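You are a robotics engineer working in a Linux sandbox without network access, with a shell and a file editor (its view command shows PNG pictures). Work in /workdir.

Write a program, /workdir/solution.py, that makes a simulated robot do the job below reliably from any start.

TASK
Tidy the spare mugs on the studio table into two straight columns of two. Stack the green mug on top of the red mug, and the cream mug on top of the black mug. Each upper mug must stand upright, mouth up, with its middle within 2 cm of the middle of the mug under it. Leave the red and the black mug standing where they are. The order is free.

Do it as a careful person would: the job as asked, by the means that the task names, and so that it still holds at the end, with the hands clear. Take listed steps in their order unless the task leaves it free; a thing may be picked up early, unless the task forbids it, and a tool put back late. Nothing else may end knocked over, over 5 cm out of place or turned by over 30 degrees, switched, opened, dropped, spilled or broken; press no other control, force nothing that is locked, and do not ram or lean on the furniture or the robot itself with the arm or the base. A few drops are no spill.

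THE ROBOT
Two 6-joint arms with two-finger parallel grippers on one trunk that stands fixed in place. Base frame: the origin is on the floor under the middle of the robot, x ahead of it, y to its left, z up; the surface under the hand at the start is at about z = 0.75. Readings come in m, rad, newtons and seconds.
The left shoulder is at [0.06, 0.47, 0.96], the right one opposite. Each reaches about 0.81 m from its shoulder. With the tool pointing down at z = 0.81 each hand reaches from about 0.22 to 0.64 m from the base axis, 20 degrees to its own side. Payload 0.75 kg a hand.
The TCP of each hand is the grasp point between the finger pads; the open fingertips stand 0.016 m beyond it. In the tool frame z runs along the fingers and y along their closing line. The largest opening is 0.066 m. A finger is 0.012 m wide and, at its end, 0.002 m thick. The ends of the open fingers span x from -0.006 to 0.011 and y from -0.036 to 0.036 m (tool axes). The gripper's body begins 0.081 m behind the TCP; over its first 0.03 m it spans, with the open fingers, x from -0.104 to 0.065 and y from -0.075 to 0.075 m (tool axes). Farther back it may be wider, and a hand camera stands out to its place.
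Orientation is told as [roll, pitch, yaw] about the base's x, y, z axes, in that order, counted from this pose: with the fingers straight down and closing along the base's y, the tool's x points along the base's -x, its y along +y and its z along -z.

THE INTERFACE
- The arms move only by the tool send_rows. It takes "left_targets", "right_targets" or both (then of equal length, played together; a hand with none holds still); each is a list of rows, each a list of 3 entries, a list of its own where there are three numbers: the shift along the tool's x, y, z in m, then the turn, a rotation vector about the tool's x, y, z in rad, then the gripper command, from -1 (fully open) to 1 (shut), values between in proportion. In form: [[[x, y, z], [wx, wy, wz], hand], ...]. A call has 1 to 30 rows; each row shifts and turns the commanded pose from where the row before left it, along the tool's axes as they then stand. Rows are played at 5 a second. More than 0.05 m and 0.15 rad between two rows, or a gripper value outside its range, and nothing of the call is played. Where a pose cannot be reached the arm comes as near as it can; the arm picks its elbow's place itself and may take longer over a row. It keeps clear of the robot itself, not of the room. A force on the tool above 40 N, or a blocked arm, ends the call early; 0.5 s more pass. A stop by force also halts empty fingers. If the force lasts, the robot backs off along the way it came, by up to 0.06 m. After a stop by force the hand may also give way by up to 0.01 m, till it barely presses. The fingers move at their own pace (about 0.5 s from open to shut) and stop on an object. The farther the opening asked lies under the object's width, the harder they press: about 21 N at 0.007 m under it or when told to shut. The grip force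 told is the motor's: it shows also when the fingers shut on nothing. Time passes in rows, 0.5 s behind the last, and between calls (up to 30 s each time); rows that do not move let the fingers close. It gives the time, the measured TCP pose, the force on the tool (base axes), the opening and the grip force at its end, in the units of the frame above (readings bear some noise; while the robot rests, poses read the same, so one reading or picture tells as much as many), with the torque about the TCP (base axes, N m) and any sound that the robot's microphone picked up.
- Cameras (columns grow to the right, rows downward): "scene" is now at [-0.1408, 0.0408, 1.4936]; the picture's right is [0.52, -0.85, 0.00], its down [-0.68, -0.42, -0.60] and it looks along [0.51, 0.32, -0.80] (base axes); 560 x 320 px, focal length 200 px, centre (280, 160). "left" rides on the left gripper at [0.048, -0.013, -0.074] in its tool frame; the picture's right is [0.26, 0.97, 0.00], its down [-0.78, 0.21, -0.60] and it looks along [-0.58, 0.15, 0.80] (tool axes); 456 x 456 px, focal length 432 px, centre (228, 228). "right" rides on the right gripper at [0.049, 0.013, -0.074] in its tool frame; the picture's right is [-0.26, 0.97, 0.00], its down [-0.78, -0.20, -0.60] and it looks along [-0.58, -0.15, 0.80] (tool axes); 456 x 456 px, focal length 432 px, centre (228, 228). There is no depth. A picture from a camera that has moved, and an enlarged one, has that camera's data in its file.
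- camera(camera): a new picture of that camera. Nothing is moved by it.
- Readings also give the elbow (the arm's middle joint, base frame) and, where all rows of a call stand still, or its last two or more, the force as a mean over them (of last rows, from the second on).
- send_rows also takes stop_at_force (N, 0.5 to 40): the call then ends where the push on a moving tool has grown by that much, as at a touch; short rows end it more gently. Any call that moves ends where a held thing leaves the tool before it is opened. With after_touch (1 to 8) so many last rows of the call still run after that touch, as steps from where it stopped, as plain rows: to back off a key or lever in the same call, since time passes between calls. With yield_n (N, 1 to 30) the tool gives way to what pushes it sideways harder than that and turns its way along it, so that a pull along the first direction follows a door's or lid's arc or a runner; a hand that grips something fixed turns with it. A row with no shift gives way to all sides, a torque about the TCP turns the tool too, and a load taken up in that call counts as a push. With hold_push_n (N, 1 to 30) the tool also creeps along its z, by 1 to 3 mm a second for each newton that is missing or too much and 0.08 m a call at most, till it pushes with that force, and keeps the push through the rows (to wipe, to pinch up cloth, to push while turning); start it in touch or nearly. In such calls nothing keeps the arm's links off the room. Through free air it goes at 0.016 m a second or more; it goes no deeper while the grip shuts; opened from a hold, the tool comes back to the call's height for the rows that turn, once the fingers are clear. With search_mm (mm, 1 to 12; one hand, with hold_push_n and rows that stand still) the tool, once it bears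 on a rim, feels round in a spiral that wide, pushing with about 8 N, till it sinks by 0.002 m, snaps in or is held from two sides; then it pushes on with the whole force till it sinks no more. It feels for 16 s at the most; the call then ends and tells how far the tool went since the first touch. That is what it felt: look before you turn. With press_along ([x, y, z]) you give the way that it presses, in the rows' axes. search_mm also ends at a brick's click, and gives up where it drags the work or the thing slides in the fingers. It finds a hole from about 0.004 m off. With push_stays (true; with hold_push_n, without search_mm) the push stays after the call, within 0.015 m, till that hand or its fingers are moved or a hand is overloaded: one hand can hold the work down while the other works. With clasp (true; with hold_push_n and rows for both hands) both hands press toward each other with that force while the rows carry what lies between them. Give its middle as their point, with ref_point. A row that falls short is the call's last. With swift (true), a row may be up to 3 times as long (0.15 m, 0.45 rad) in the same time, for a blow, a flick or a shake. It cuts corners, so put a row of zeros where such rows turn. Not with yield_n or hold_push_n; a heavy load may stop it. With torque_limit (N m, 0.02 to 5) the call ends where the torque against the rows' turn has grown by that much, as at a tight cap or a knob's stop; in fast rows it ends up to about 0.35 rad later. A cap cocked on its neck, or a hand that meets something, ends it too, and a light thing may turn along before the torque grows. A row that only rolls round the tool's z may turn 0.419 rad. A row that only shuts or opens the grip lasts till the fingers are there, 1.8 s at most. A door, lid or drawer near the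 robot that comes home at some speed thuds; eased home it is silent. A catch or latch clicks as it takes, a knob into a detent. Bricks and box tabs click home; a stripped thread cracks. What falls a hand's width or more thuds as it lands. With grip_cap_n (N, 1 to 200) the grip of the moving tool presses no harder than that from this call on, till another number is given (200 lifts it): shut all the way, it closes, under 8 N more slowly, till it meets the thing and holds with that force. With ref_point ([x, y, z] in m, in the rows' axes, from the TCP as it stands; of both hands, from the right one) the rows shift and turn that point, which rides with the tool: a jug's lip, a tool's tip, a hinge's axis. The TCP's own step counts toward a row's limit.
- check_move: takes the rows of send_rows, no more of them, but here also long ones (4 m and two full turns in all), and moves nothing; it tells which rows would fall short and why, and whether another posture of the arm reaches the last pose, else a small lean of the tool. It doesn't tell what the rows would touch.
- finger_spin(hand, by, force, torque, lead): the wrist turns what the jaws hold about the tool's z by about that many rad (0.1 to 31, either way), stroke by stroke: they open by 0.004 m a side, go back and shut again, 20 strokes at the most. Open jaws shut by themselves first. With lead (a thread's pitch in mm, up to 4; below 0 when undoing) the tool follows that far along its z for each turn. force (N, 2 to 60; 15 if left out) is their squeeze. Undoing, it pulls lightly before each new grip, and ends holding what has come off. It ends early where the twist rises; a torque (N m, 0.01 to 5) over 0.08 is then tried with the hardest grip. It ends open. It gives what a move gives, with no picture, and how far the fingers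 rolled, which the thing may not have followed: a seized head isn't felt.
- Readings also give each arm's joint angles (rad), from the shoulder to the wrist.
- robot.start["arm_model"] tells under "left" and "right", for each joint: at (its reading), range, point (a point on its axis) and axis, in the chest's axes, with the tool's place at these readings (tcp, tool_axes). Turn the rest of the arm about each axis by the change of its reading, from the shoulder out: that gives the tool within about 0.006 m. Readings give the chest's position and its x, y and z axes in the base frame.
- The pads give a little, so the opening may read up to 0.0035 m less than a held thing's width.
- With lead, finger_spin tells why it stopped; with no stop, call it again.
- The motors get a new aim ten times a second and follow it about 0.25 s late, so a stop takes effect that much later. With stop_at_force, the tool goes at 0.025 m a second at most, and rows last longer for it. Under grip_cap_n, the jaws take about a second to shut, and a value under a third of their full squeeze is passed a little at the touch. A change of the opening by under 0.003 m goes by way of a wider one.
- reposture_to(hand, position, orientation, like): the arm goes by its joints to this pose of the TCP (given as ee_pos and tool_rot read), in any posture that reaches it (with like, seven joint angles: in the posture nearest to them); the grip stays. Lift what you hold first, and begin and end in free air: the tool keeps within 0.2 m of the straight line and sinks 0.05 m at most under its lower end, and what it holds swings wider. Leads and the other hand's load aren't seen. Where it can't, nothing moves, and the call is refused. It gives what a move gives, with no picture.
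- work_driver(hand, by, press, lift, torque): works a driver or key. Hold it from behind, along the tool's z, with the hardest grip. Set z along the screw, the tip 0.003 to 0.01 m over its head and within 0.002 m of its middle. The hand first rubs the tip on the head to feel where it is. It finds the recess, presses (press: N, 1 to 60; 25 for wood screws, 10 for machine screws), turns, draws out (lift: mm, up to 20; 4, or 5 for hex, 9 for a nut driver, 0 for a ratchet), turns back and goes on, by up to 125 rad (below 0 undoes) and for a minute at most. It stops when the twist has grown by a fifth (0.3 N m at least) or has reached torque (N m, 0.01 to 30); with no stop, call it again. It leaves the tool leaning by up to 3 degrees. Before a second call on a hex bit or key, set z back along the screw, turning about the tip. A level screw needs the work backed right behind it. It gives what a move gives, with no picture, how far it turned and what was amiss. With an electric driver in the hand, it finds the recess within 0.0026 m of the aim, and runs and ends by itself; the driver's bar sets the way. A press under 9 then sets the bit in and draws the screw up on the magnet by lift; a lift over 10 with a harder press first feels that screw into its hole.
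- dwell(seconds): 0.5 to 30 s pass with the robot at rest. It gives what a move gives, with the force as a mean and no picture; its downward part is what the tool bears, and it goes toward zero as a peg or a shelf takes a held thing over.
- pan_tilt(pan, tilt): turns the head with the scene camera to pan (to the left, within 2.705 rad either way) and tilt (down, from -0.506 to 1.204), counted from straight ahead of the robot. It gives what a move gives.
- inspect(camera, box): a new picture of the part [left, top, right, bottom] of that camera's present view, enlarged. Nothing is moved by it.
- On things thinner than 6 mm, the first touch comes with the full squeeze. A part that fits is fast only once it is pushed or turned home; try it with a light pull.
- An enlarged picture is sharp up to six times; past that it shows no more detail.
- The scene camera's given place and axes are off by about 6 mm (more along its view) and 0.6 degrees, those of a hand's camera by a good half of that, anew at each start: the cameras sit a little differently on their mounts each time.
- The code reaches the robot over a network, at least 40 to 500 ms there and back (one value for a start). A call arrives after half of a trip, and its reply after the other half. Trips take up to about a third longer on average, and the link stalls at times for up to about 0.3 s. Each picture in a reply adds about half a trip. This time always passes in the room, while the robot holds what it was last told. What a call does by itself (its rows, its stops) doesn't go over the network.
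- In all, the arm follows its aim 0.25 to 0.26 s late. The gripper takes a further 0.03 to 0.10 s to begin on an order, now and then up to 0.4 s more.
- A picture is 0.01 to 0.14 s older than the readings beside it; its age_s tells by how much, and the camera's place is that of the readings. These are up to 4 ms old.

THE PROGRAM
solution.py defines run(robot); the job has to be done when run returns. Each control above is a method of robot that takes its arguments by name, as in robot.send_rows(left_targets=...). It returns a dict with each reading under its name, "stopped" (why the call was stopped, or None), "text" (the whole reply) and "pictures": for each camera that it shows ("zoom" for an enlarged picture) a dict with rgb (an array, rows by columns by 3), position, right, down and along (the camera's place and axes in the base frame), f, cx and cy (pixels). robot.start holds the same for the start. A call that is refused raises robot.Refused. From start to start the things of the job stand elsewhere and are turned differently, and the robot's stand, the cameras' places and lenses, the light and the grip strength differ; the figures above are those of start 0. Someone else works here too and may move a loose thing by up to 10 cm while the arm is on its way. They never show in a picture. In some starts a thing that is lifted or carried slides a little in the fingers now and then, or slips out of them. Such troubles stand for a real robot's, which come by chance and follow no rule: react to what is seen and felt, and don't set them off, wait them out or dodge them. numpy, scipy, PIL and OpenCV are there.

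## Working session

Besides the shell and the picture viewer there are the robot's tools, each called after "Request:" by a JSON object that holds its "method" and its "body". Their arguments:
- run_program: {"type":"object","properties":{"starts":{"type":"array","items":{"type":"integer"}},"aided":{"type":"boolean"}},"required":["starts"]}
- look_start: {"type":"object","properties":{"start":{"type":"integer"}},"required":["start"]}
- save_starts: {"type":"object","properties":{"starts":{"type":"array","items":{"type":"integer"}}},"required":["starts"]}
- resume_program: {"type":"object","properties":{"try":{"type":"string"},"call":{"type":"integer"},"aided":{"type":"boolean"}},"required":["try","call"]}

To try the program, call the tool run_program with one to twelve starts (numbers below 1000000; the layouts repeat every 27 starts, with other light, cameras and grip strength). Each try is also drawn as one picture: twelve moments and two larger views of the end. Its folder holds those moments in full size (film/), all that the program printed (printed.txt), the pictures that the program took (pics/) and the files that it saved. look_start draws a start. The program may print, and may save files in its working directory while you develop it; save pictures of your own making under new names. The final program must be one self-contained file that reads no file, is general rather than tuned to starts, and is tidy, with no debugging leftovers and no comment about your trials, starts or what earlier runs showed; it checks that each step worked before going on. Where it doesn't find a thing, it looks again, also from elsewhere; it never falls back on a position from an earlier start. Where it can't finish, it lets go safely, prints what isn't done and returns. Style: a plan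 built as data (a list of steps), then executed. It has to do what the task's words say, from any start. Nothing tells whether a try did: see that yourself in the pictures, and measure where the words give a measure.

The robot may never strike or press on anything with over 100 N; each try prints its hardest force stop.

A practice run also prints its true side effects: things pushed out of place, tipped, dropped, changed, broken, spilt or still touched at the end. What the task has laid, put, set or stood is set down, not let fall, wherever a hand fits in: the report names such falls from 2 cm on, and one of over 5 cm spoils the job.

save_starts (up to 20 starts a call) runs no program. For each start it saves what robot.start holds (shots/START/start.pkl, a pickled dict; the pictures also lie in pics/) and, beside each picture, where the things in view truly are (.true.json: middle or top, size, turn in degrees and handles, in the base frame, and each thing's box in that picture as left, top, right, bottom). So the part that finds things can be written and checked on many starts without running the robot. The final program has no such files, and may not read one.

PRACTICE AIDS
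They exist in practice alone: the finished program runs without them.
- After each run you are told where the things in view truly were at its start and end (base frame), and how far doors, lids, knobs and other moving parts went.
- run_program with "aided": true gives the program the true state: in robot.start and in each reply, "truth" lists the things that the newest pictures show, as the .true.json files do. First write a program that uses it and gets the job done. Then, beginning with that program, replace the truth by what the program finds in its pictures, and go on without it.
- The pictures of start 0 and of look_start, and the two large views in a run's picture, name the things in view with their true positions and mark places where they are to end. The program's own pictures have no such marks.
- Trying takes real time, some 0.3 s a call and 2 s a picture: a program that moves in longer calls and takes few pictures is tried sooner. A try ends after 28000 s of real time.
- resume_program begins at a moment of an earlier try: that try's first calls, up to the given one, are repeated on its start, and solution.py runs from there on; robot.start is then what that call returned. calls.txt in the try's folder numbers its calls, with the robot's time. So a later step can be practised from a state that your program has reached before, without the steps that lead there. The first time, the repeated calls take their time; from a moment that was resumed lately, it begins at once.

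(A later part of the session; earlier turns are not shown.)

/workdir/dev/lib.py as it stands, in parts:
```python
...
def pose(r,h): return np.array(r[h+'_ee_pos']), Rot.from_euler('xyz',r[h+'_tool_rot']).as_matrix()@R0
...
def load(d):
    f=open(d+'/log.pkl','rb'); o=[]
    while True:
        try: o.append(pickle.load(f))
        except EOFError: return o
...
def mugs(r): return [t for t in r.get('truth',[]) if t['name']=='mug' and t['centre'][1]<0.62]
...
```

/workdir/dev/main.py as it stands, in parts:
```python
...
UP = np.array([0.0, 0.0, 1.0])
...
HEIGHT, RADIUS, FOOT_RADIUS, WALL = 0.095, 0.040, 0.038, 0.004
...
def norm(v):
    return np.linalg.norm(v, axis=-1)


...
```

View /workdir/view/a.png

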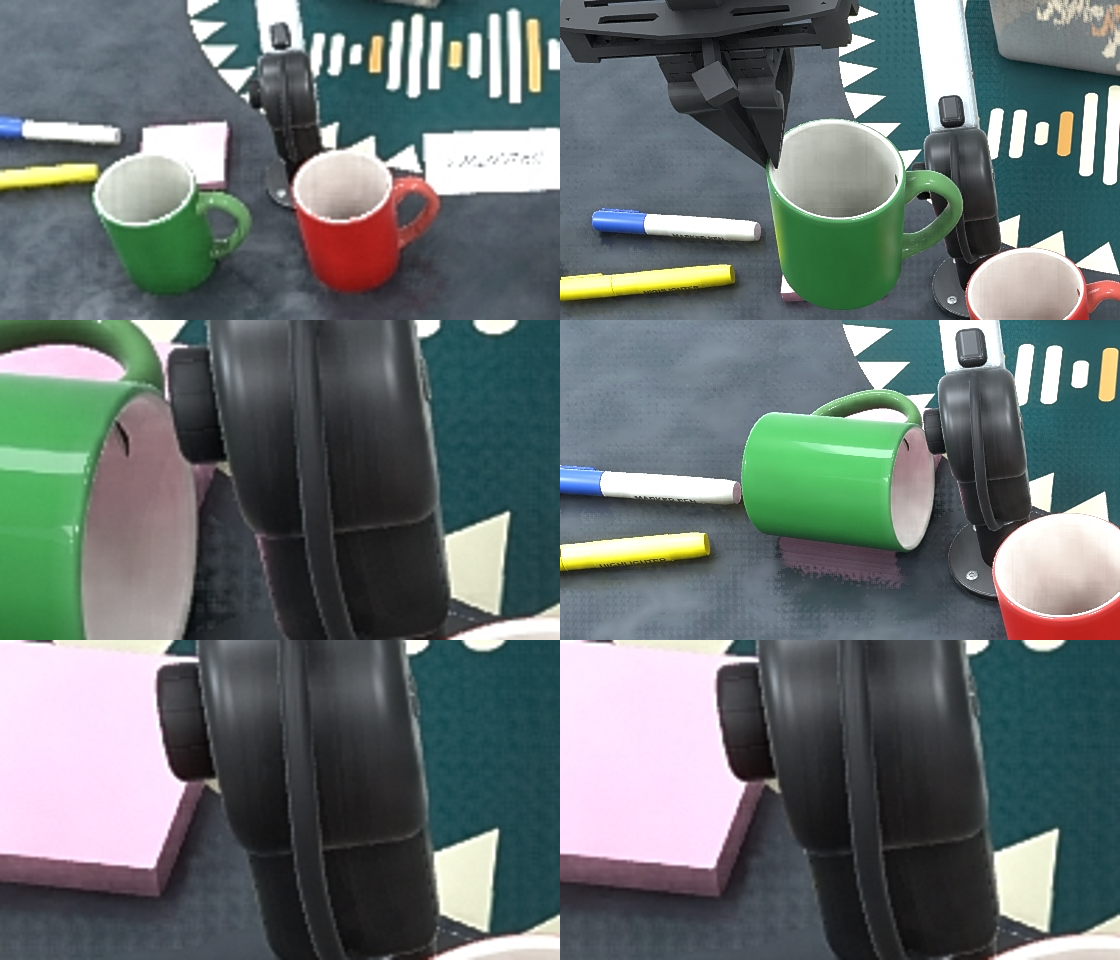

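```bash
cd /workdir/dev && cat > t18.py <<'EOF'
import lib,numpy as np,glob,main
from main import *
rows=[]
for d in sorted(glob.glob('/workdir/runs/0[0-3][0-9]_*')):
    try: L=lib.load(d)
    except Exception as e: continue
    step=None; cur=None; last=None; hand=None
    for k,kw,r in L:
        if k=='note' and kw[0]!='fit' and len(kw)==3 and isinstance(kw[1],str):
            step=kw[0]
            if step=='lift' and (cur is None or cur['end']): cur=dict(run=d[-13:],c=kw[1],seq=[],end=None,w=[]); rows.append(cur)
            if cur and not cur['end']:
                if step=='release': cur['end']='ok'
                if step in('prepare','turn_round'): cur['end']='setback'
        if k=='send_rows':
            hand='left' if 'left_targets' in kw else 'right'; last=r
            if cur and not cur['end'] and step in('lift','carry','line_up','set_down'):
                w=r[hand+'_gripper_width']
                if w<0.002 or (r['stopped'] and 'left the tool' in r['stopped']): cur['end']='OUT in '+step
        if k=='inspect' and cur and not cur['end'] and step in('carry','line_up','set_down') and lib.mugs(r):
            p,R=lib.pose(last,hand); t=min(lib.mugs(r),key=lambda t:norm(np.array(t['centre'])-p+UP*0.02))
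            if t['centre'][2]>0.83: cur['seq'].append((step[0],round((t['centre'][2]+HEIGHT/2-p[2])*1000),int(t['tilt'])))
print(len(rows),'holds;',sum(r['end'] and r['end'].startswith('OUT') or 0 for r in rows),'out')
print('first depths',sorted(r['seq'][0][1] for r in rows if r['seq']))
for r in rows:
    ds=[s[1] for s in r['seq']]
    if (r['end'] or '').startswith('OUT') or (ds and (min(ds)<12 or max(ds)-min(ds)>9)):
        seq=[s for i,s in enumerate(r['seq']) if i==0 or abs(s[1]-r['seq'][i-1][1])>2]
        print(r['run'],r['c'],r['end'],seq)
EOF
python3 t18.py 2>&1 | cut -c1-900
```

```text
123 holds; 11 out
first depths [-8, -6, 3, 4, 7, 9, 10, 13, 13, 15, 15, 16, 16, 17, 17, 17, 18, 18, 18, 18, 18, 18, 19, 19, 19, 19, 19, 20, 20, 21, 21, 21, 21, 21, 21, 21, 21, 21, 22, 22, 22, 22, 22, 22, 23, 23, 23, 23, 23, 23, 23, 23, 23, 23, 24, 24, 24, 24, 25, 25, 25, 25, 25, 25, 25, 25, 25, 25, 25, 26, 26, 26, 26, 26, 26, 26, 26, 27, 27, 27, 27, 27, 27, 27, 28, 28, 28, 28, 29, 29, 29, 29, 29, 29, 29, 30, 30, 30, 30, 30, 30, 31, 31, 32, 32, 34, 35, 35, 37, 38, 39, 39]
ns/011_start1 green OUT in lift []
ns/011_start1 green ok [('c', 4, 3), ('l', -1, 1)]
ns/011_start2 cream ok [('c', -8, 1)]
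s/012_start13 green OUT in lift []
s/012_start14 green ok [('c', 39, 10), ('l', 29, 2)]
s/012_start14 cream ok [('c', 9, 5), ('l', 13, 0)]
s/012_start24 cream None [('c', 3, 10), ('l', 7, 3), ('l', 3, 3), ('l', 7, 3), ('l', 4, 3), ('l', 7, 4), ('l', -115, 59), ('l', -154, 59), ('l', -115, 59), ('l', -155, 59), ('l', -115, 59), ('l', -154, 59), ('l', -115, 59), ('l', -154, 59), ('l', -115, 59), ('l', -155, 59), ('l', -115, 59), ('l', -155, 59), ('l', -115, 59), ('l', -155, 59)]
s/013_start14 cream ok [('c', 10, 4), ('l', 13, 0)]
s/015_start34 cream OUT in lift []
017_start1016 green OUT in lift []
017_start1016 cream ok [('c', 7, 6), ('l', 10, 1)]
017_start1020 cream OUT in lift []
/018_start103 green OUT in lift []
/018_start103 green OUT in lift []
/018_start108 green OUT in carry []
/018_start110 cream OUT in lift []
/018_start111 green ok [('c', -6, 1)]
/022_start203 green OUT in lift []
/032_start110 green ok [('c', 22, 3), ('l', -3, 7), ('l', -11, 5)]
s/033_start34 cream OUT in lift []
```

View /workdir/runs/035_start2003/film.png

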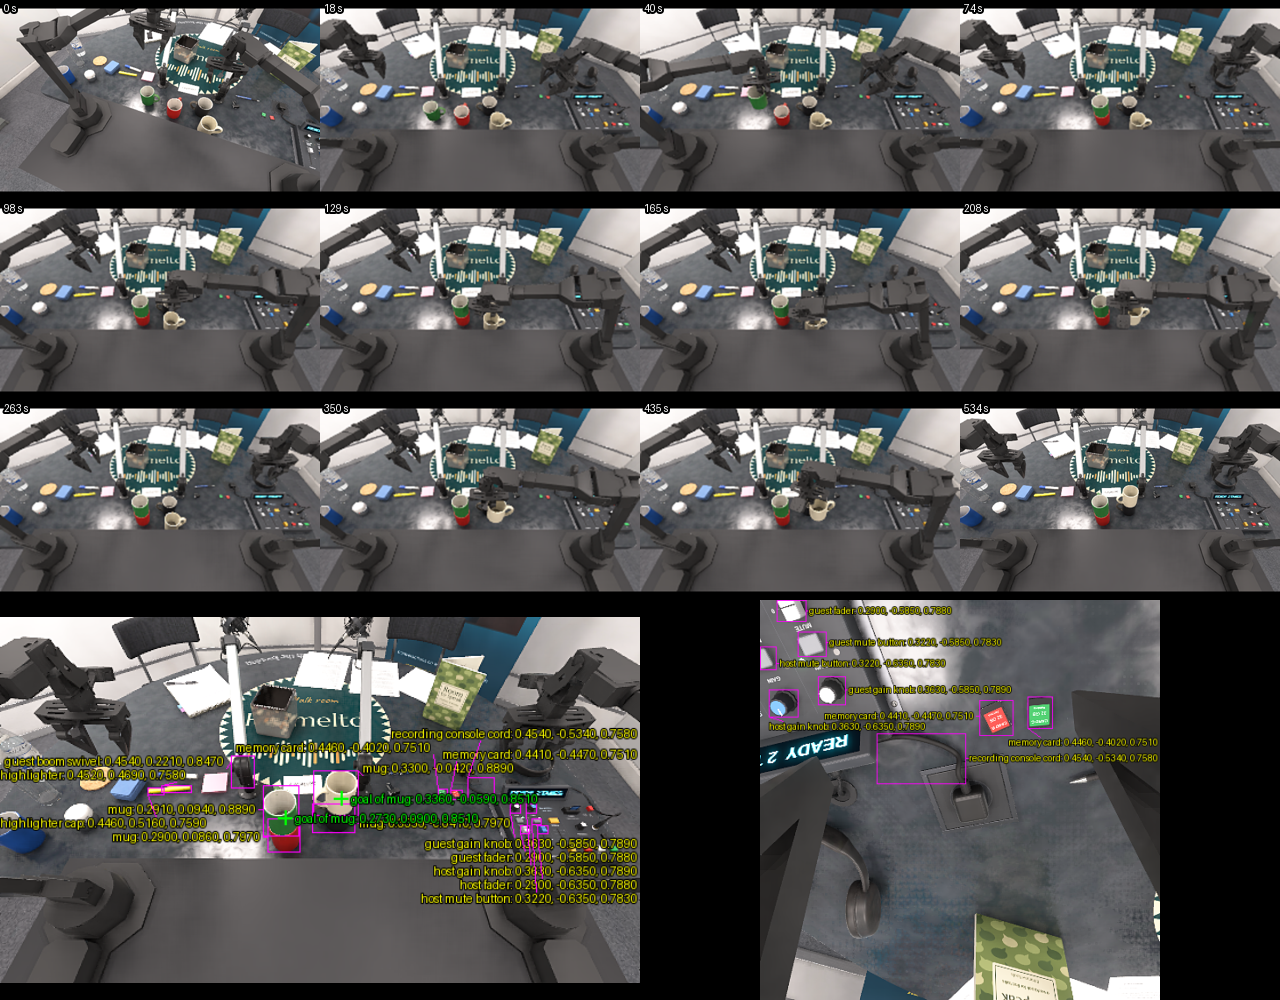

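```bash
cd /workdir && ls runs/035_start2003/pics | grep png | sed 's/.png//; s/_zoom/z/; s/_left/L/; s/_right/R/; s/_scene/S/' | tr '\n' ' '; cat runs/035_start2003/pics/007_zoom.json | tr -d ' \n' | cut -c1-500
```

```text
000L 000R 000S 001S 006S 007z 008z 009z 010z 011z 012z 013z 014z 020L 022L 025L 033z 034z 035R 036z 037z 042z 043z 046z 047z 051z 052z 057z 058z 066z 067z 068z 074R 076R 079R 090z 091z 092z 093z 095z 096z 101R 104R 106R 115z 116z 131z 132z 133z 139R 142R 144R 152z 155z 174z 175z 176z 181R 183R 185R 193z 195z 211z 212z 213z 218R 220R 222R 230z 231z 248z 249z 250z 254R 256R 259R 266z 267z 283z 284z 285z 289R 291R 293R 301z 302z 303L 304z 305z 309z 310z 313z 314z 317z 318z 324z 325z 332z 333z {"position":[-0.1308,0.0001,1.4917],"right":[0.0011,-1.0,0.0],"down":[-0.8125,-0.0009,-0.5829],"along":[0.5829,0.0006,-0.8125],"f":391.3,"cx":279.8,"cy":169.8,"age_s":0.084}
```

```bash
cd /workdir && cmp solution.py dev/main.py && wc -l solution.py && ls runs | tail -15 && ls runs/035_start2003/pics | wc -l && cat runs/035_start2003/printed.txt
```

```text
1088 solution.py
032_start110
033_start34
034_start112
035_start2000
035_start2001
035_start2002
035_start2003
035_start2004
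035_start2005
035_start2006
035_start2007
035_start2008
035_start2009
035_start2010
035_start2011
198
Setback: the fingers do not hold the mug's wall.
Setback: the black mug is not where it was.
Setback: the black mug is not where it was.
Setback: the black mug is not where it was.
Setback: the black mug is not where it was.
Setback: the black mug is not where it was.
green on red: done
cream on black: done
```

```bash
cd /workdir && sed -n 1,420p solution.py
```

```text
"""Stacks the green mug on the red one and the cream mug on the black one.

The head camera finds the mugs by fitting their outline. A hand pinches the upper mug's wall,
guided by its own camera. The head camera and the free hand's camera then watch the held mug
down onto its seat. After a setback the table is surveyed anew, and a fallen mug is stood up first.
"""
from contextlib import suppress
from dataclasses import dataclass, replace

import cv2
import numpy as np
from scipy.spatial.transform import Rotation

STACKS = [("green", "red"), ("cream", "black")]
ATTEMPTS = 8

# The room and the robot, in m.
UP = np.array([0.0, 0.0, 1.0])
TABLE_Z = 0.75
TABLE_AREA = ((0.14, 0.72), (-0.62, 0.62))
DECK_X, DECK_Z = 0.19, 0.835
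SHOULDER = {"left": np.array([0.06, 0.47, 0.96]), "right": np.array([0.06, -0.47, 0.96])}
LINK, HAND_LENGTH, FULL_OPENING = 0.303, 0.2, 0.066
# From shoulder to wrist. In a straighter arm the joints' friction reads as a force that stops it.
EASY_REACH, REACH = 0.577, 0.586
OTHER = {"left": "right", "right": "left"}
# Each hand camera's place and line of sight in the tool's axes.
LENS = {"left": np.array([(0.048, -0.013, -0.074), (-0.576, 0.153, 0.803)]),
        "right": np.array([(0.048, 0.013, -0.074), (-0.576, -0.153, 0.803)])}
TOOL_DOWN = np.diag([-1.0, 1.0, -1.0])
TRAVEL_Z = 1.03
# The gripper as boxes (low corner, high corner) in the tool's axes.
HAND_BOXES = np.array([
    [(-0.011, -0.010, -0.010), (0.011, 0.010, 0.016)],
    [(-0.020, -0.022, -0.040), (0.020, 0.022, -0.010)],
    [(-0.030, -0.038, -0.081), (0.030, 0.038, -0.040)],
    [(-0.038, -0.075, -0.115), (0.038, 0.075, -0.081)],
    [(0.035, -0.026, -0.095), (0.065, 0.026, -0.062)],
    [(-0.104, -0.024, -0.140), (-0.038, 0.024, -0.081)],
    [(-0.035, -0.035, -0.240), (0.035, 0.035, -0.115)]])
# Ways to look at the table: head pan and tilt, and the left hand's place (the right one mirrors it).
OUTLOOKS = [(0.0, 0.95, (0.32, 0.44, 1.06)), (0.3, 1.0, (0.36, 0.58, 1.1)), (-0.3, 1.0, (0.36, 0.58, 1.1))]

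# A mug, in m from the middle of its foot. Rings are (radius, height).
HEIGHT, RADIUS, FOOT_RADIUS, WALL = 0.095, 0.040, 0.038, 0.004
NESTING = 0.0035
FOOT_RING, FOOT_FILLET = (0.034, 0.004), 0.004
TOP_RING, TOP_FILLET = (0.038, 0.093), 0.002
LINED_MOUTH = (0.0382, 0.0951), (0.0381, 0.0940)
PLAIN_MOUTH = (0.0401, 0.0933), (0.0363, 0.0941)
HANDLE_PATH = np.array([(0.044, 0.079), (0.050, 0.081), (0.060, 0.078), (0.068, 0.067), (0.072, 0.055),
                        (0.069, 0.042), (0.060, 0.028), (0.050, 0.019), (0.044, 0.016)])
HANDLE_HALF_WIDTH, HANDLE_HALF_THICKNESS = 0.0062, 0.004
# Mixes of red, green and blue in which a mug's wall, mouth and handle stand out from what is around them.
WALL_TINT = {"green": (-0.6, 1.0, -0.4), "red": (1.0, -0.5, -0.5),
             "cream": (0.55, 0.55, -0.35), "black": (-0.5, -0.7, -1.0)}
MOUTH_TINT = {"green": (0.6, 0.0, 0.4), "red": (0.0, 0.5, 0.5),
              "cream": (0.33, 0.33, 0.33), "black": (0.33, 0.33, 0.33)}
HANDLE_TINTS = {"green": [(-0.2, 0.7, -0.3)], "red": [(0.7, -0.1, -0.3)],
                "cream": [(0.55, 0.55, -0.35), (0.6, 0.4, -1.2)], "black": [(1.0, 0.2, -0.8)]}
RIM, LIP, BODY = range(3)
# How far the fit of a mug may stray: sideways, in height, in tilt and, if that differs, about the vertical.
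STANDING, LYING, LOOSE = (0.02, 0.00005, 0.0005), (0.02, 0.001, 0.005, 0.3), (0.02, 0.02, 0.15)

# How a mug is handled, in m.
GRIP_DEPTH, OPENING = 0.026, 0.040
VIEWED_RIM = np.array([-0.042, 0.0, 0.1])
CLEARANCE, STANDOFF, HOVER = 0.045, 0.095, 0.017
DESCENT_LAG = 0.004 * UP
# A mug that is set down a little toward its handle is not tipped into the mouth below by the handle's weight.
TOWARD_HANDLE = 0.0007
# A fallen mug is turned under the open fingertips, with the TCP so high over its axis.
STRADDLE = 0.037
# How far it is turned in one go, and how late it follows the fingers, in rad.
LONGEST_SWING, TURN_LOSS = 2.0, 0.2


class Setback(Exception):
    """A step did not work."""


# ---------------------------------------------------------------- geometry

def dot(a, b):
    return np.sum(a * b, -1)


def norm(v):
    return np.linalg.norm(v, axis=-1)


def unit(v):
    return v / (norm(v)[..., None] + 1e-12)


def wrap(angle):
    return (angle + np.pi) % (2 * np.pi) - np.pi


def turn(vector):
    return Rotation.from_rotvec(vector).as_matrix()


def yawed(angle):
    return turn(np.multiply.outer(angle, UP))


def flat(angle):
    return np.stack([np.cos(angle), np.sin(angle), 0 * angle], -1)


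def angle_between(a, b):
    return np.arctan2(norm(np.cross(a, b)), a @ b)


def tipping(start, end):
    """The shortest turn that takes one direction to another."""
    return turn(unit(np.cross(start, end)) * angle_between(start, end))


def plumb(R):
    """The tool's axes, tipped so that the fingers point straight down."""
    return tipping(R[:, 2], -UP) @ R


def lattice(*axes):
    return np.stack([grid.ravel() for grid in np.meshgrid(*axes, indexing="ij")], 1)


@dataclass
class Mug:
    colour: str
    foot: np.ndarray
    axis: np.ndarray
    yaw: float = 0.0

    @property
    def middle(self):
        return self.foot + self.axis * HEIGHT / 2

    @property
    def top(self):
        return self.foot + self.axis * HEIGHT

    @property
    def seat(self):
        """Where the foot of a mug stacked on this one rests."""
        return self.top - self.axis * NESTING

    @property
    def on_table(self):
        return self.foot[2] < TABLE_Z + HEIGHT / 2

    @property
    def tilt(self):
        return np.degrees(angle_between(self.axis, UP))

    @property
    def lying(self):
        return self.tilt > 60

    @property
    def lowest(self):
        return self.foot[2] - FOOT_RADIUS * norm(self.axis[:2])

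    @property
    def frame(self):
        return tipping(UP, self.axis) @ yawed(self.yaw)

    def moved(self, spin, old, new):
        """This mug, turned by spin about the point old, which goes to new."""
        x, y, _ = tipping(spin @ self.axis, UP) @ spin @ self.frame[:, 0]
        return Mug(self.colour, new + spin @ (self.foot - old), spin @ self.axis, np.arctan2(y, x))

    def hides(self, points, eye):
        start, ray = points - self.foot, unit(eye - points)
        rise, climb = dot(start, self.axis), dot(ray, self.axis)
        side, drift = start - rise[..., None] * self.axis, ray - climb[..., None] * self.axis
        ends = np.stack([-rise, HEIGHT - rise]) / (climb + 1e-9)
        first, last = np.maximum(ends.min(0), 0), ends.max(0)
        nearest = np.clip(-dot(side, drift) / (dot(drift, drift) + 1e-9), first, last)
        return (last > first) & (norm(side + nearest[..., None] * drift) < RADIUS)

    def gap(self, points):
        """How far points lie from the room that the mug and its handle take up."""
        x, y, z = np.moveaxis((points - self.foot) @ self.frame, -1, 0)
        handle = np.hypot(x - np.clip(x, 0, HANDLE_PATH[:, 0].max()), y) - HANDLE_HALF_WIDTH
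        return np.maximum(np.minimum(np.hypot(x, y) - RADIUS, handle), abs(z - HEIGHT / 2) - HEIGHT / 2)


@dataclass
class Hand:
    """A gripper at a pose, or at many, as something that blocks the view."""
    p: np.ndarray
    R: np.ndarray

    def hides(self, points, eye):
        start, ray = (points - self.p[..., None, :]) @ self.R, (eye - points) @ self.R + 1e-9
        hidden = False
        for low, high in HAND_BOXES:
            a, b = (low - start) / ray, (high - start) / ray
            hidden = hidden | (np.maximum(np.minimum(a, b).max(-1), 0) < np.maximum(a, b).min(-1))
        return hidden


def outline(colour, foot, axis, eye, count):
    """A mug's edges as the eye sees them: points, tangents, outward ways, kinds, and which of them exist."""
    foot = foot[..., None, :]
    rise = dot(eye - foot, axis)
    level = eye - foot - rise[..., None] * axis
    near = unit(level)
    across = np.cross(axis, near)
    cover = (FOOT_RADIUS + (RADIUS - FOOT_RADIUS) * rise / HEIGHT) / norm(level)
    edge = np.arccos(np.minimum(cover, 0.7))
    steps = (np.arange(count) + 0.5) / count * 2 - 1

    def spokes(angles):
        return np.cos(angles)[..., None] * near + np.sin(angles)[..., None] * across

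    def arc(kind, exists, angles, ring, fillet=0.0, way=1):
        spoke = spokes(angles)
        tangent, core = np.cross(axis, spoke), foot + ring[0] * spoke + ring[1] * axis
        out = way * unit(np.cross(tangent, eye - core))
        return kind, exists, core + fillet * out, tangent, out

    front, back, aside = edge * steps, np.pi + (np.pi - edge) * steps, cover < 0.75
    side, share = spokes(edge * np.sign(steps)), 0.1 + 0.8 * abs(steps)[:, None]
    wall = foot + (FOOT_RADIUS + (RADIUS - FOOT_RADIUS) * share) * side + share * HEIGHT * axis
    plain = colour == "cream"
    far_ring, near_ring = PLAIN_MOUTH if plain else LINED_MOUTH
    parts = [arc(RIM, rise > HEIGHT, back, far_ring),
             arc(LIP if plain else RIM, rise > HEIGHT, 0.9 * front, near_ring, way=-1 if plain else 1),
             arc(BODY, aside & (rise > 0), front, FOOT_RING, FOOT_FILLET),
             (BODY, aside, wall, axis + 0 * side, side)]
    if np.any(rise <= HEIGHT):
        parts += [arc(BODY, aside & (rise <= HEIGHT), front, TOP_RING, TOP_FILLET, way=-1),
                  arc(BODY, rise <= 0, back, FOOT_RING, FOOT_FILLET, way=-1)]
    kinds, exist, *vectors = zip(*parts)
    return (*(np.concatenate(vector, -2) for vector in vectors), np.repeat(kinds, count),
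            np.repeat(np.concatenate(exist, -1), count, -1))


# ---------------------------------------------------------------- seeing

def is_wall(colour, shades, white):
    r, g, b = np.moveaxis(shades + 4, -1, 0)
    if colour == "green":
        return (g > 1.3 * r) & (g > 1.15 * b)
    if colour == "red":
        return (r > 1.5 * g) & (r > 1.5 * b)
    plain = shades.max(-1) + 4 < 1.7 * (shades.min(-1) + 8)
    return plain & ((g > 0.7 * white) & (g > 70) if colour == "cream" else g < 0.6 * white)


def is_handle(colour, shades, white):
    r, g, b = np.moveaxis(shades + 4, -1, 0)
    if colour == "green":
        return (g > 1.15 * r) & (g > 1.1 * b)
    if colour == "red":
        return (r > 1.3 * g) & (r > 1.3 * b)
    return (r < 1.4 * g) & (g < 1.25 * r) & (g > 0.55 * white if colour == "cream" else g < 0.9 * white)


class View:
    """A picture with its camera, and the things known to stand in its way."""

    def __init__(self, picture, blockers, spin, shift):
        self.eye = np.array(picture["position"]) + shift
        self.axes = np.array([picture["right"], picture["down"], picture["along"]]) @ spin.T
        self.f, self.centre = picture["f"], np.array([picture["cx"], picture["cy"]])
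        self.rgb = picture["rgb"].astype(np.float32)
        self.size = np.array(self.rgb.shape[1::-1])
        self.blockers, self.blurred = blockers, {}

    def pixels(self, points):
        local = (points - self.eye) @ self.axes.T
        return self.centre + self.f * local[..., :2] / np.maximum(local[..., 2:], 1e-3)

    def scale(self, point):
        """Pixels to the metre at a point."""
        return self.f / max((point - self.eye) @ self.axes[2], 0.03)

    def shows(self, points):
        pixels = self.pixels(points)
        shown = np.all((pixels > 2) & (pixels < self.size - 2), -1)
        for blocker in self.blockers:
            shown &= ~blocker.hides(points, self.eye)
        return shown

    def shades(self, pixels, blur):
        blur = max(0.7, round(blur, 1))
        if blur not in self.blurred:
            self.blurred[blur] = cv2.GaussianBlur(self.rgb, (0, 0), blur)
        grid = (pixels - 0.5).astype(np.float32).reshape(len(pixels), -1, 2)
        values = cv2.remap(self.blurred[blur], grid, None, cv2.INTER_LINEAR, borderMode=cv2.BORDER_REPLICATE)
        return values.reshape(*pixels.shape[:-1], 3)

    def edges(self, colour, foot, axis, count):
        """The outline's points, pixels, outward normals, tints, usual contrasts, and which are in sight."""
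        points, tangents, outs, kinds, exist = outline(colour, foot, axis, self.eye, count)
        pixels = self.pixels(points)
        normals = unit(self.pixels(points + 1e-4 * tangents) - pixels)[..., ::-1] * [1, -1]
        normals *= np.sign(dot(normals, self.pixels(points + 1e-4 * outs) - pixels))[..., None]
        tints = np.where((kinds == BODY)[:, None], WALL_TINT[colour], MOUTH_TINT[colour])
        return points, pixels, normals, tints, np.where(kinds == LIP, 0.12, 0.5), exist & self.shows(points)

    def likeness(self, colour, feet, axis, step):
        """How well a mug at each of these places would explain the picture, from 0 to 1."""
        points, pixels, normals, tints, usual, seen = self.edges(colour, feet, axis, 14)
        width = max(1.0, 0.7 * step * self.scale(feet.mean(0) + axis * HEIGHT))
        inner, outer = (self.shades(pixels + side * width * normals, width / 2) for side in (-1, 1))
        contrast = dot(inner - outer, tints) / ((inner + outer).mean(-1) / 2 + 20)
        sharp = np.sum(np.clip(contrast / usual, 0, 1) * seen, 1) / np.maximum(seen.sum(1), 28)
        mouth, wall = (points[:, 2:12] + (feet + axis * HEIGHT)[:, None]) / 2, points[:, 16:26] - axis * 0.02
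        white = np.median(self.shades(self.pixels(mouth), width / 2)[..., 1], 1)[:, None]
        right, shown = is_wall(colour, self.shades(self.pixels(wall), width / 2), white), self.shows(wall)
        return sharp * (np.sum(right * shown, 1) + 0.5) / (shown.sum(1) + 1)

    def misses(self, mug, reach):
        """Edges within reach of the mug's outline: how far off they lie, how that changes as the mug
        shifts and turns (both in units of the reach), how clear they are, and which are in sight."""
        points, pixels, normals, tints, usual, seen = self.edges(mug.colour, mug.foot, mug.axis, 48)
        span = max(2.5, reach * self.scale(mug.middle))
        miss, contrast = self.nearest_edges(pixels, normals, tints, span)
        nudges = [*np.eye(3), *(np.cross(way, points - mug.middle) for way in np.eye(3))]
        slopes = np.stack([dot(self.pixels(points + 1e-5 * n) - pixels, normals) / 1e-5 for n in nudges], 1)
        return miss / span, slopes / span, np.clip(contrast / (0.35 * usual) - 0.15, 0, 1) * seen, seen

    def nearest_edges(self, pixels, normals, tints, span):
        """How far along each normal the tint falls most steeply, and the contrast there."""
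        offsets, width = np.linspace(-span, span, 21), max(1.0, span / 3)
        inner, outer = (self.shades(pixels[:, None] + (offsets[:, None] + side * width) * normals[:, None], span / 4)
                        for side in (-1, 1))
        fall = dot(inner - outer, tints[:, None]) / ((inner + outer).mean((1, 2))[:, None] / 2 + 20)
        peaks = fall[:, 1:-1] * (fall[:, 1:-1] >= fall[:, :-2]) * (fall[:, 1:-1] > fall[:, 2:])
        rows, best = np.arange(len(fall)), np.argmax(peaks * np.exp(-0.7 * (offsets[1:-1] / span) ** 2), 1)
        before, peak, after = (fall[rows, best + i] for i in range(3))
        between = np.clip(0.5 * (before - after) / np.minimum(before - 2 * peak + after, -1e-9), -1, 1)
        return offsets[best + 1] + between * span / 10, peaks[rows, best]

    def places_near(self, guess, spread, lean, level):
        """The likeliest poses within spread of the guess, across the line of sight, or at its height if level."""
        step = 0.005
        shifts = np.arange(-spread, spread + step / 2, step)
        sight = unit(guess.middle - self.eye)
        offsets = lattice(shifts, shifts, [0.0]) @ tipping(-UP, sight).T
        if level:
            offsets -= np.outer(offsets[:, 2] / sight[2], sight)
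        for axis in turn([0 * UP, *(lean * flat(np.arange(8) * np.pi / 4) if lean else [])]) @ guess.axis:
            feet = guess.middle + offsets - axis * HEIGHT / 2
            scores = self.likeness(guess.colour, feet, axis, step)
            for _ in range(1 if lean else 3):
                foot = feet[np.argmax(scores)]
                scores[norm(feet - foot) < 2.5 * step] = 0
                yield replace(guess, foot=foot, axis=axis)

    def places_on_table(self, colour, axes, height, step):
        """The likeliest poses of a mug with one of these axes, and with its middle so high over the table."""
        middles = lattice(*(np.arange(low, high, step) for low, high in TABLE_AREA), [TABLE_Z + height])
        scores = np.array([self.likeness(colour, middles - axis * HEIGHT / 2, axis, step) for axis in axes])
        for _ in range(3):
            if scores.max() > 0.25:
                way, place = np.unravel_index(np.argmax(scores), scores.shape)
                scores[:, norm(middles - middles[place]) < 0.05] = 0
                yield Mug(colour, middles[place] - axes[way] * HEIGHT / 2, axes[way])

    def with_handle(self, mug):
        """The mug with the direction in which the picture shows its handle."""
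        yaws = np.radians(np.arange(0, 360, 2.5))
        spokes = (flat(yaws) @ tipping(UP, mug.axis).T)[:, None]
        radius, height = (np.interp(np.linspace(0, 8, 33), range(9), column)[:, None] for column in HANDLE_PATH.T)
        core = mug.foot + radius * spokes + height * mug.axis
        out = unit(np.cross(np.gradient(core, axis=1), self.eye - core))
        broad = dot(out, np.cross(mug.axis, spokes))[..., None] ** 2
        half = np.sqrt(broad * HANDLE_HALF_WIDTH ** 2 + (1 - broad) * HANDLE_HALF_THICKNESS ** 2)
        evidence = 0
        for side in (-1, 1):
            inner, outer = (self.shades(self.pixels(core + side * out * (half + gap)), 1) for gap in (-0.0013, 0.0013))
            contrast = np.max((inner - outer) @ np.transpose(HANDLE_TINTS[mug.colour]), -1)
            contrast /= (inner + outer).mean(-1) / 2 + 20
            evidence += np.clip(contrast / 0.1, -0.3, 1) / 2
        white = np.median(self.shades(self.pixels(mug.top + 0.015 * spokes), 1)[..., 1])
        evidence *= np.where(is_handle(mug.colour, self.shades(self.pixels(core), 1), white), 1, 0.3)
        seen = self.shows(core) & ~mug.hides(core, self.eye)
        return replace(mug, yaw=yaws[np.argmax(np.sum((evidence - 0.2) * seen, 1))])


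def refine(views, mug, sway):
    """Fits a mug to the edges near its outline; gives it and the share of the outline that agrees."""
    stiffness, strayed = 1 / np.take(sway, [0, 0, 1, 2, 2, -1]) ** 2, np.zeros(6)
    for reach in (0.005, 0.005, 0.003, 0.003, 0.002, 0.002, 0.001, 0.001):
        miss, slopes, clear, seen = map(np.concatenate, zip(*(view.misses(mug, reach) for view in views)))
        change = np.zeros(6)
        for tolerance in (1, 0.5, 0.3, 0.25, 0.25):
            weights = 6 * clear / (1 + ((miss - slopes @ change) / tolerance) ** 2) ** 2
            change = np.linalg.solve(slopes.T * weights @ slopes + np.diag(stiffness),
                                     slopes.T * weights @ miss - stiffness * strayed)
        strayed += change
        mug = mug.moved(turn(change[3:]), mug.middle, mug.middle + change[:3])
    return mug, np.sum(clear * (abs(miss - slopes @ change) < 0.4)) / max(seen.sum(), 40)


def find(views, guess, spread, sway, lean=0.0, support=0.55):
    """The mug near the guess that best fits the views, or None if none has this much support."""
    starts = [guess, *views[0].places_near(guess, spread, lean, level=sway[1] < 0.005)]
    if sway is LYING:
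        starts = [start.moved(yawed(end + swing), start.middle, start.middle)
                  for start in starts for end in (0, np.pi) for swing in (-0.25, 0, 0.25)]
    fits = [refine(views, start, sway) for start in starts]
    likes = [views[0].likeness(mug.colour, mug.foot[None], mug.axis, 0.003)[0] for mug, _ in fits]
    (mug, share), like = max(zip(fits, likes), key=lambda fit: fit[0][1] ** 2 * fit[1])
    return mug if share > support and like > 0.12 else None


class Camera:
    """A camera at rest, with a correction to the place and the axes that it is said to have."""

    def __init__(self, robot, name):
        self.robot, self.name = robot, name
        self.spin, self.shift = np.eye(3), np.zeros(3)
```

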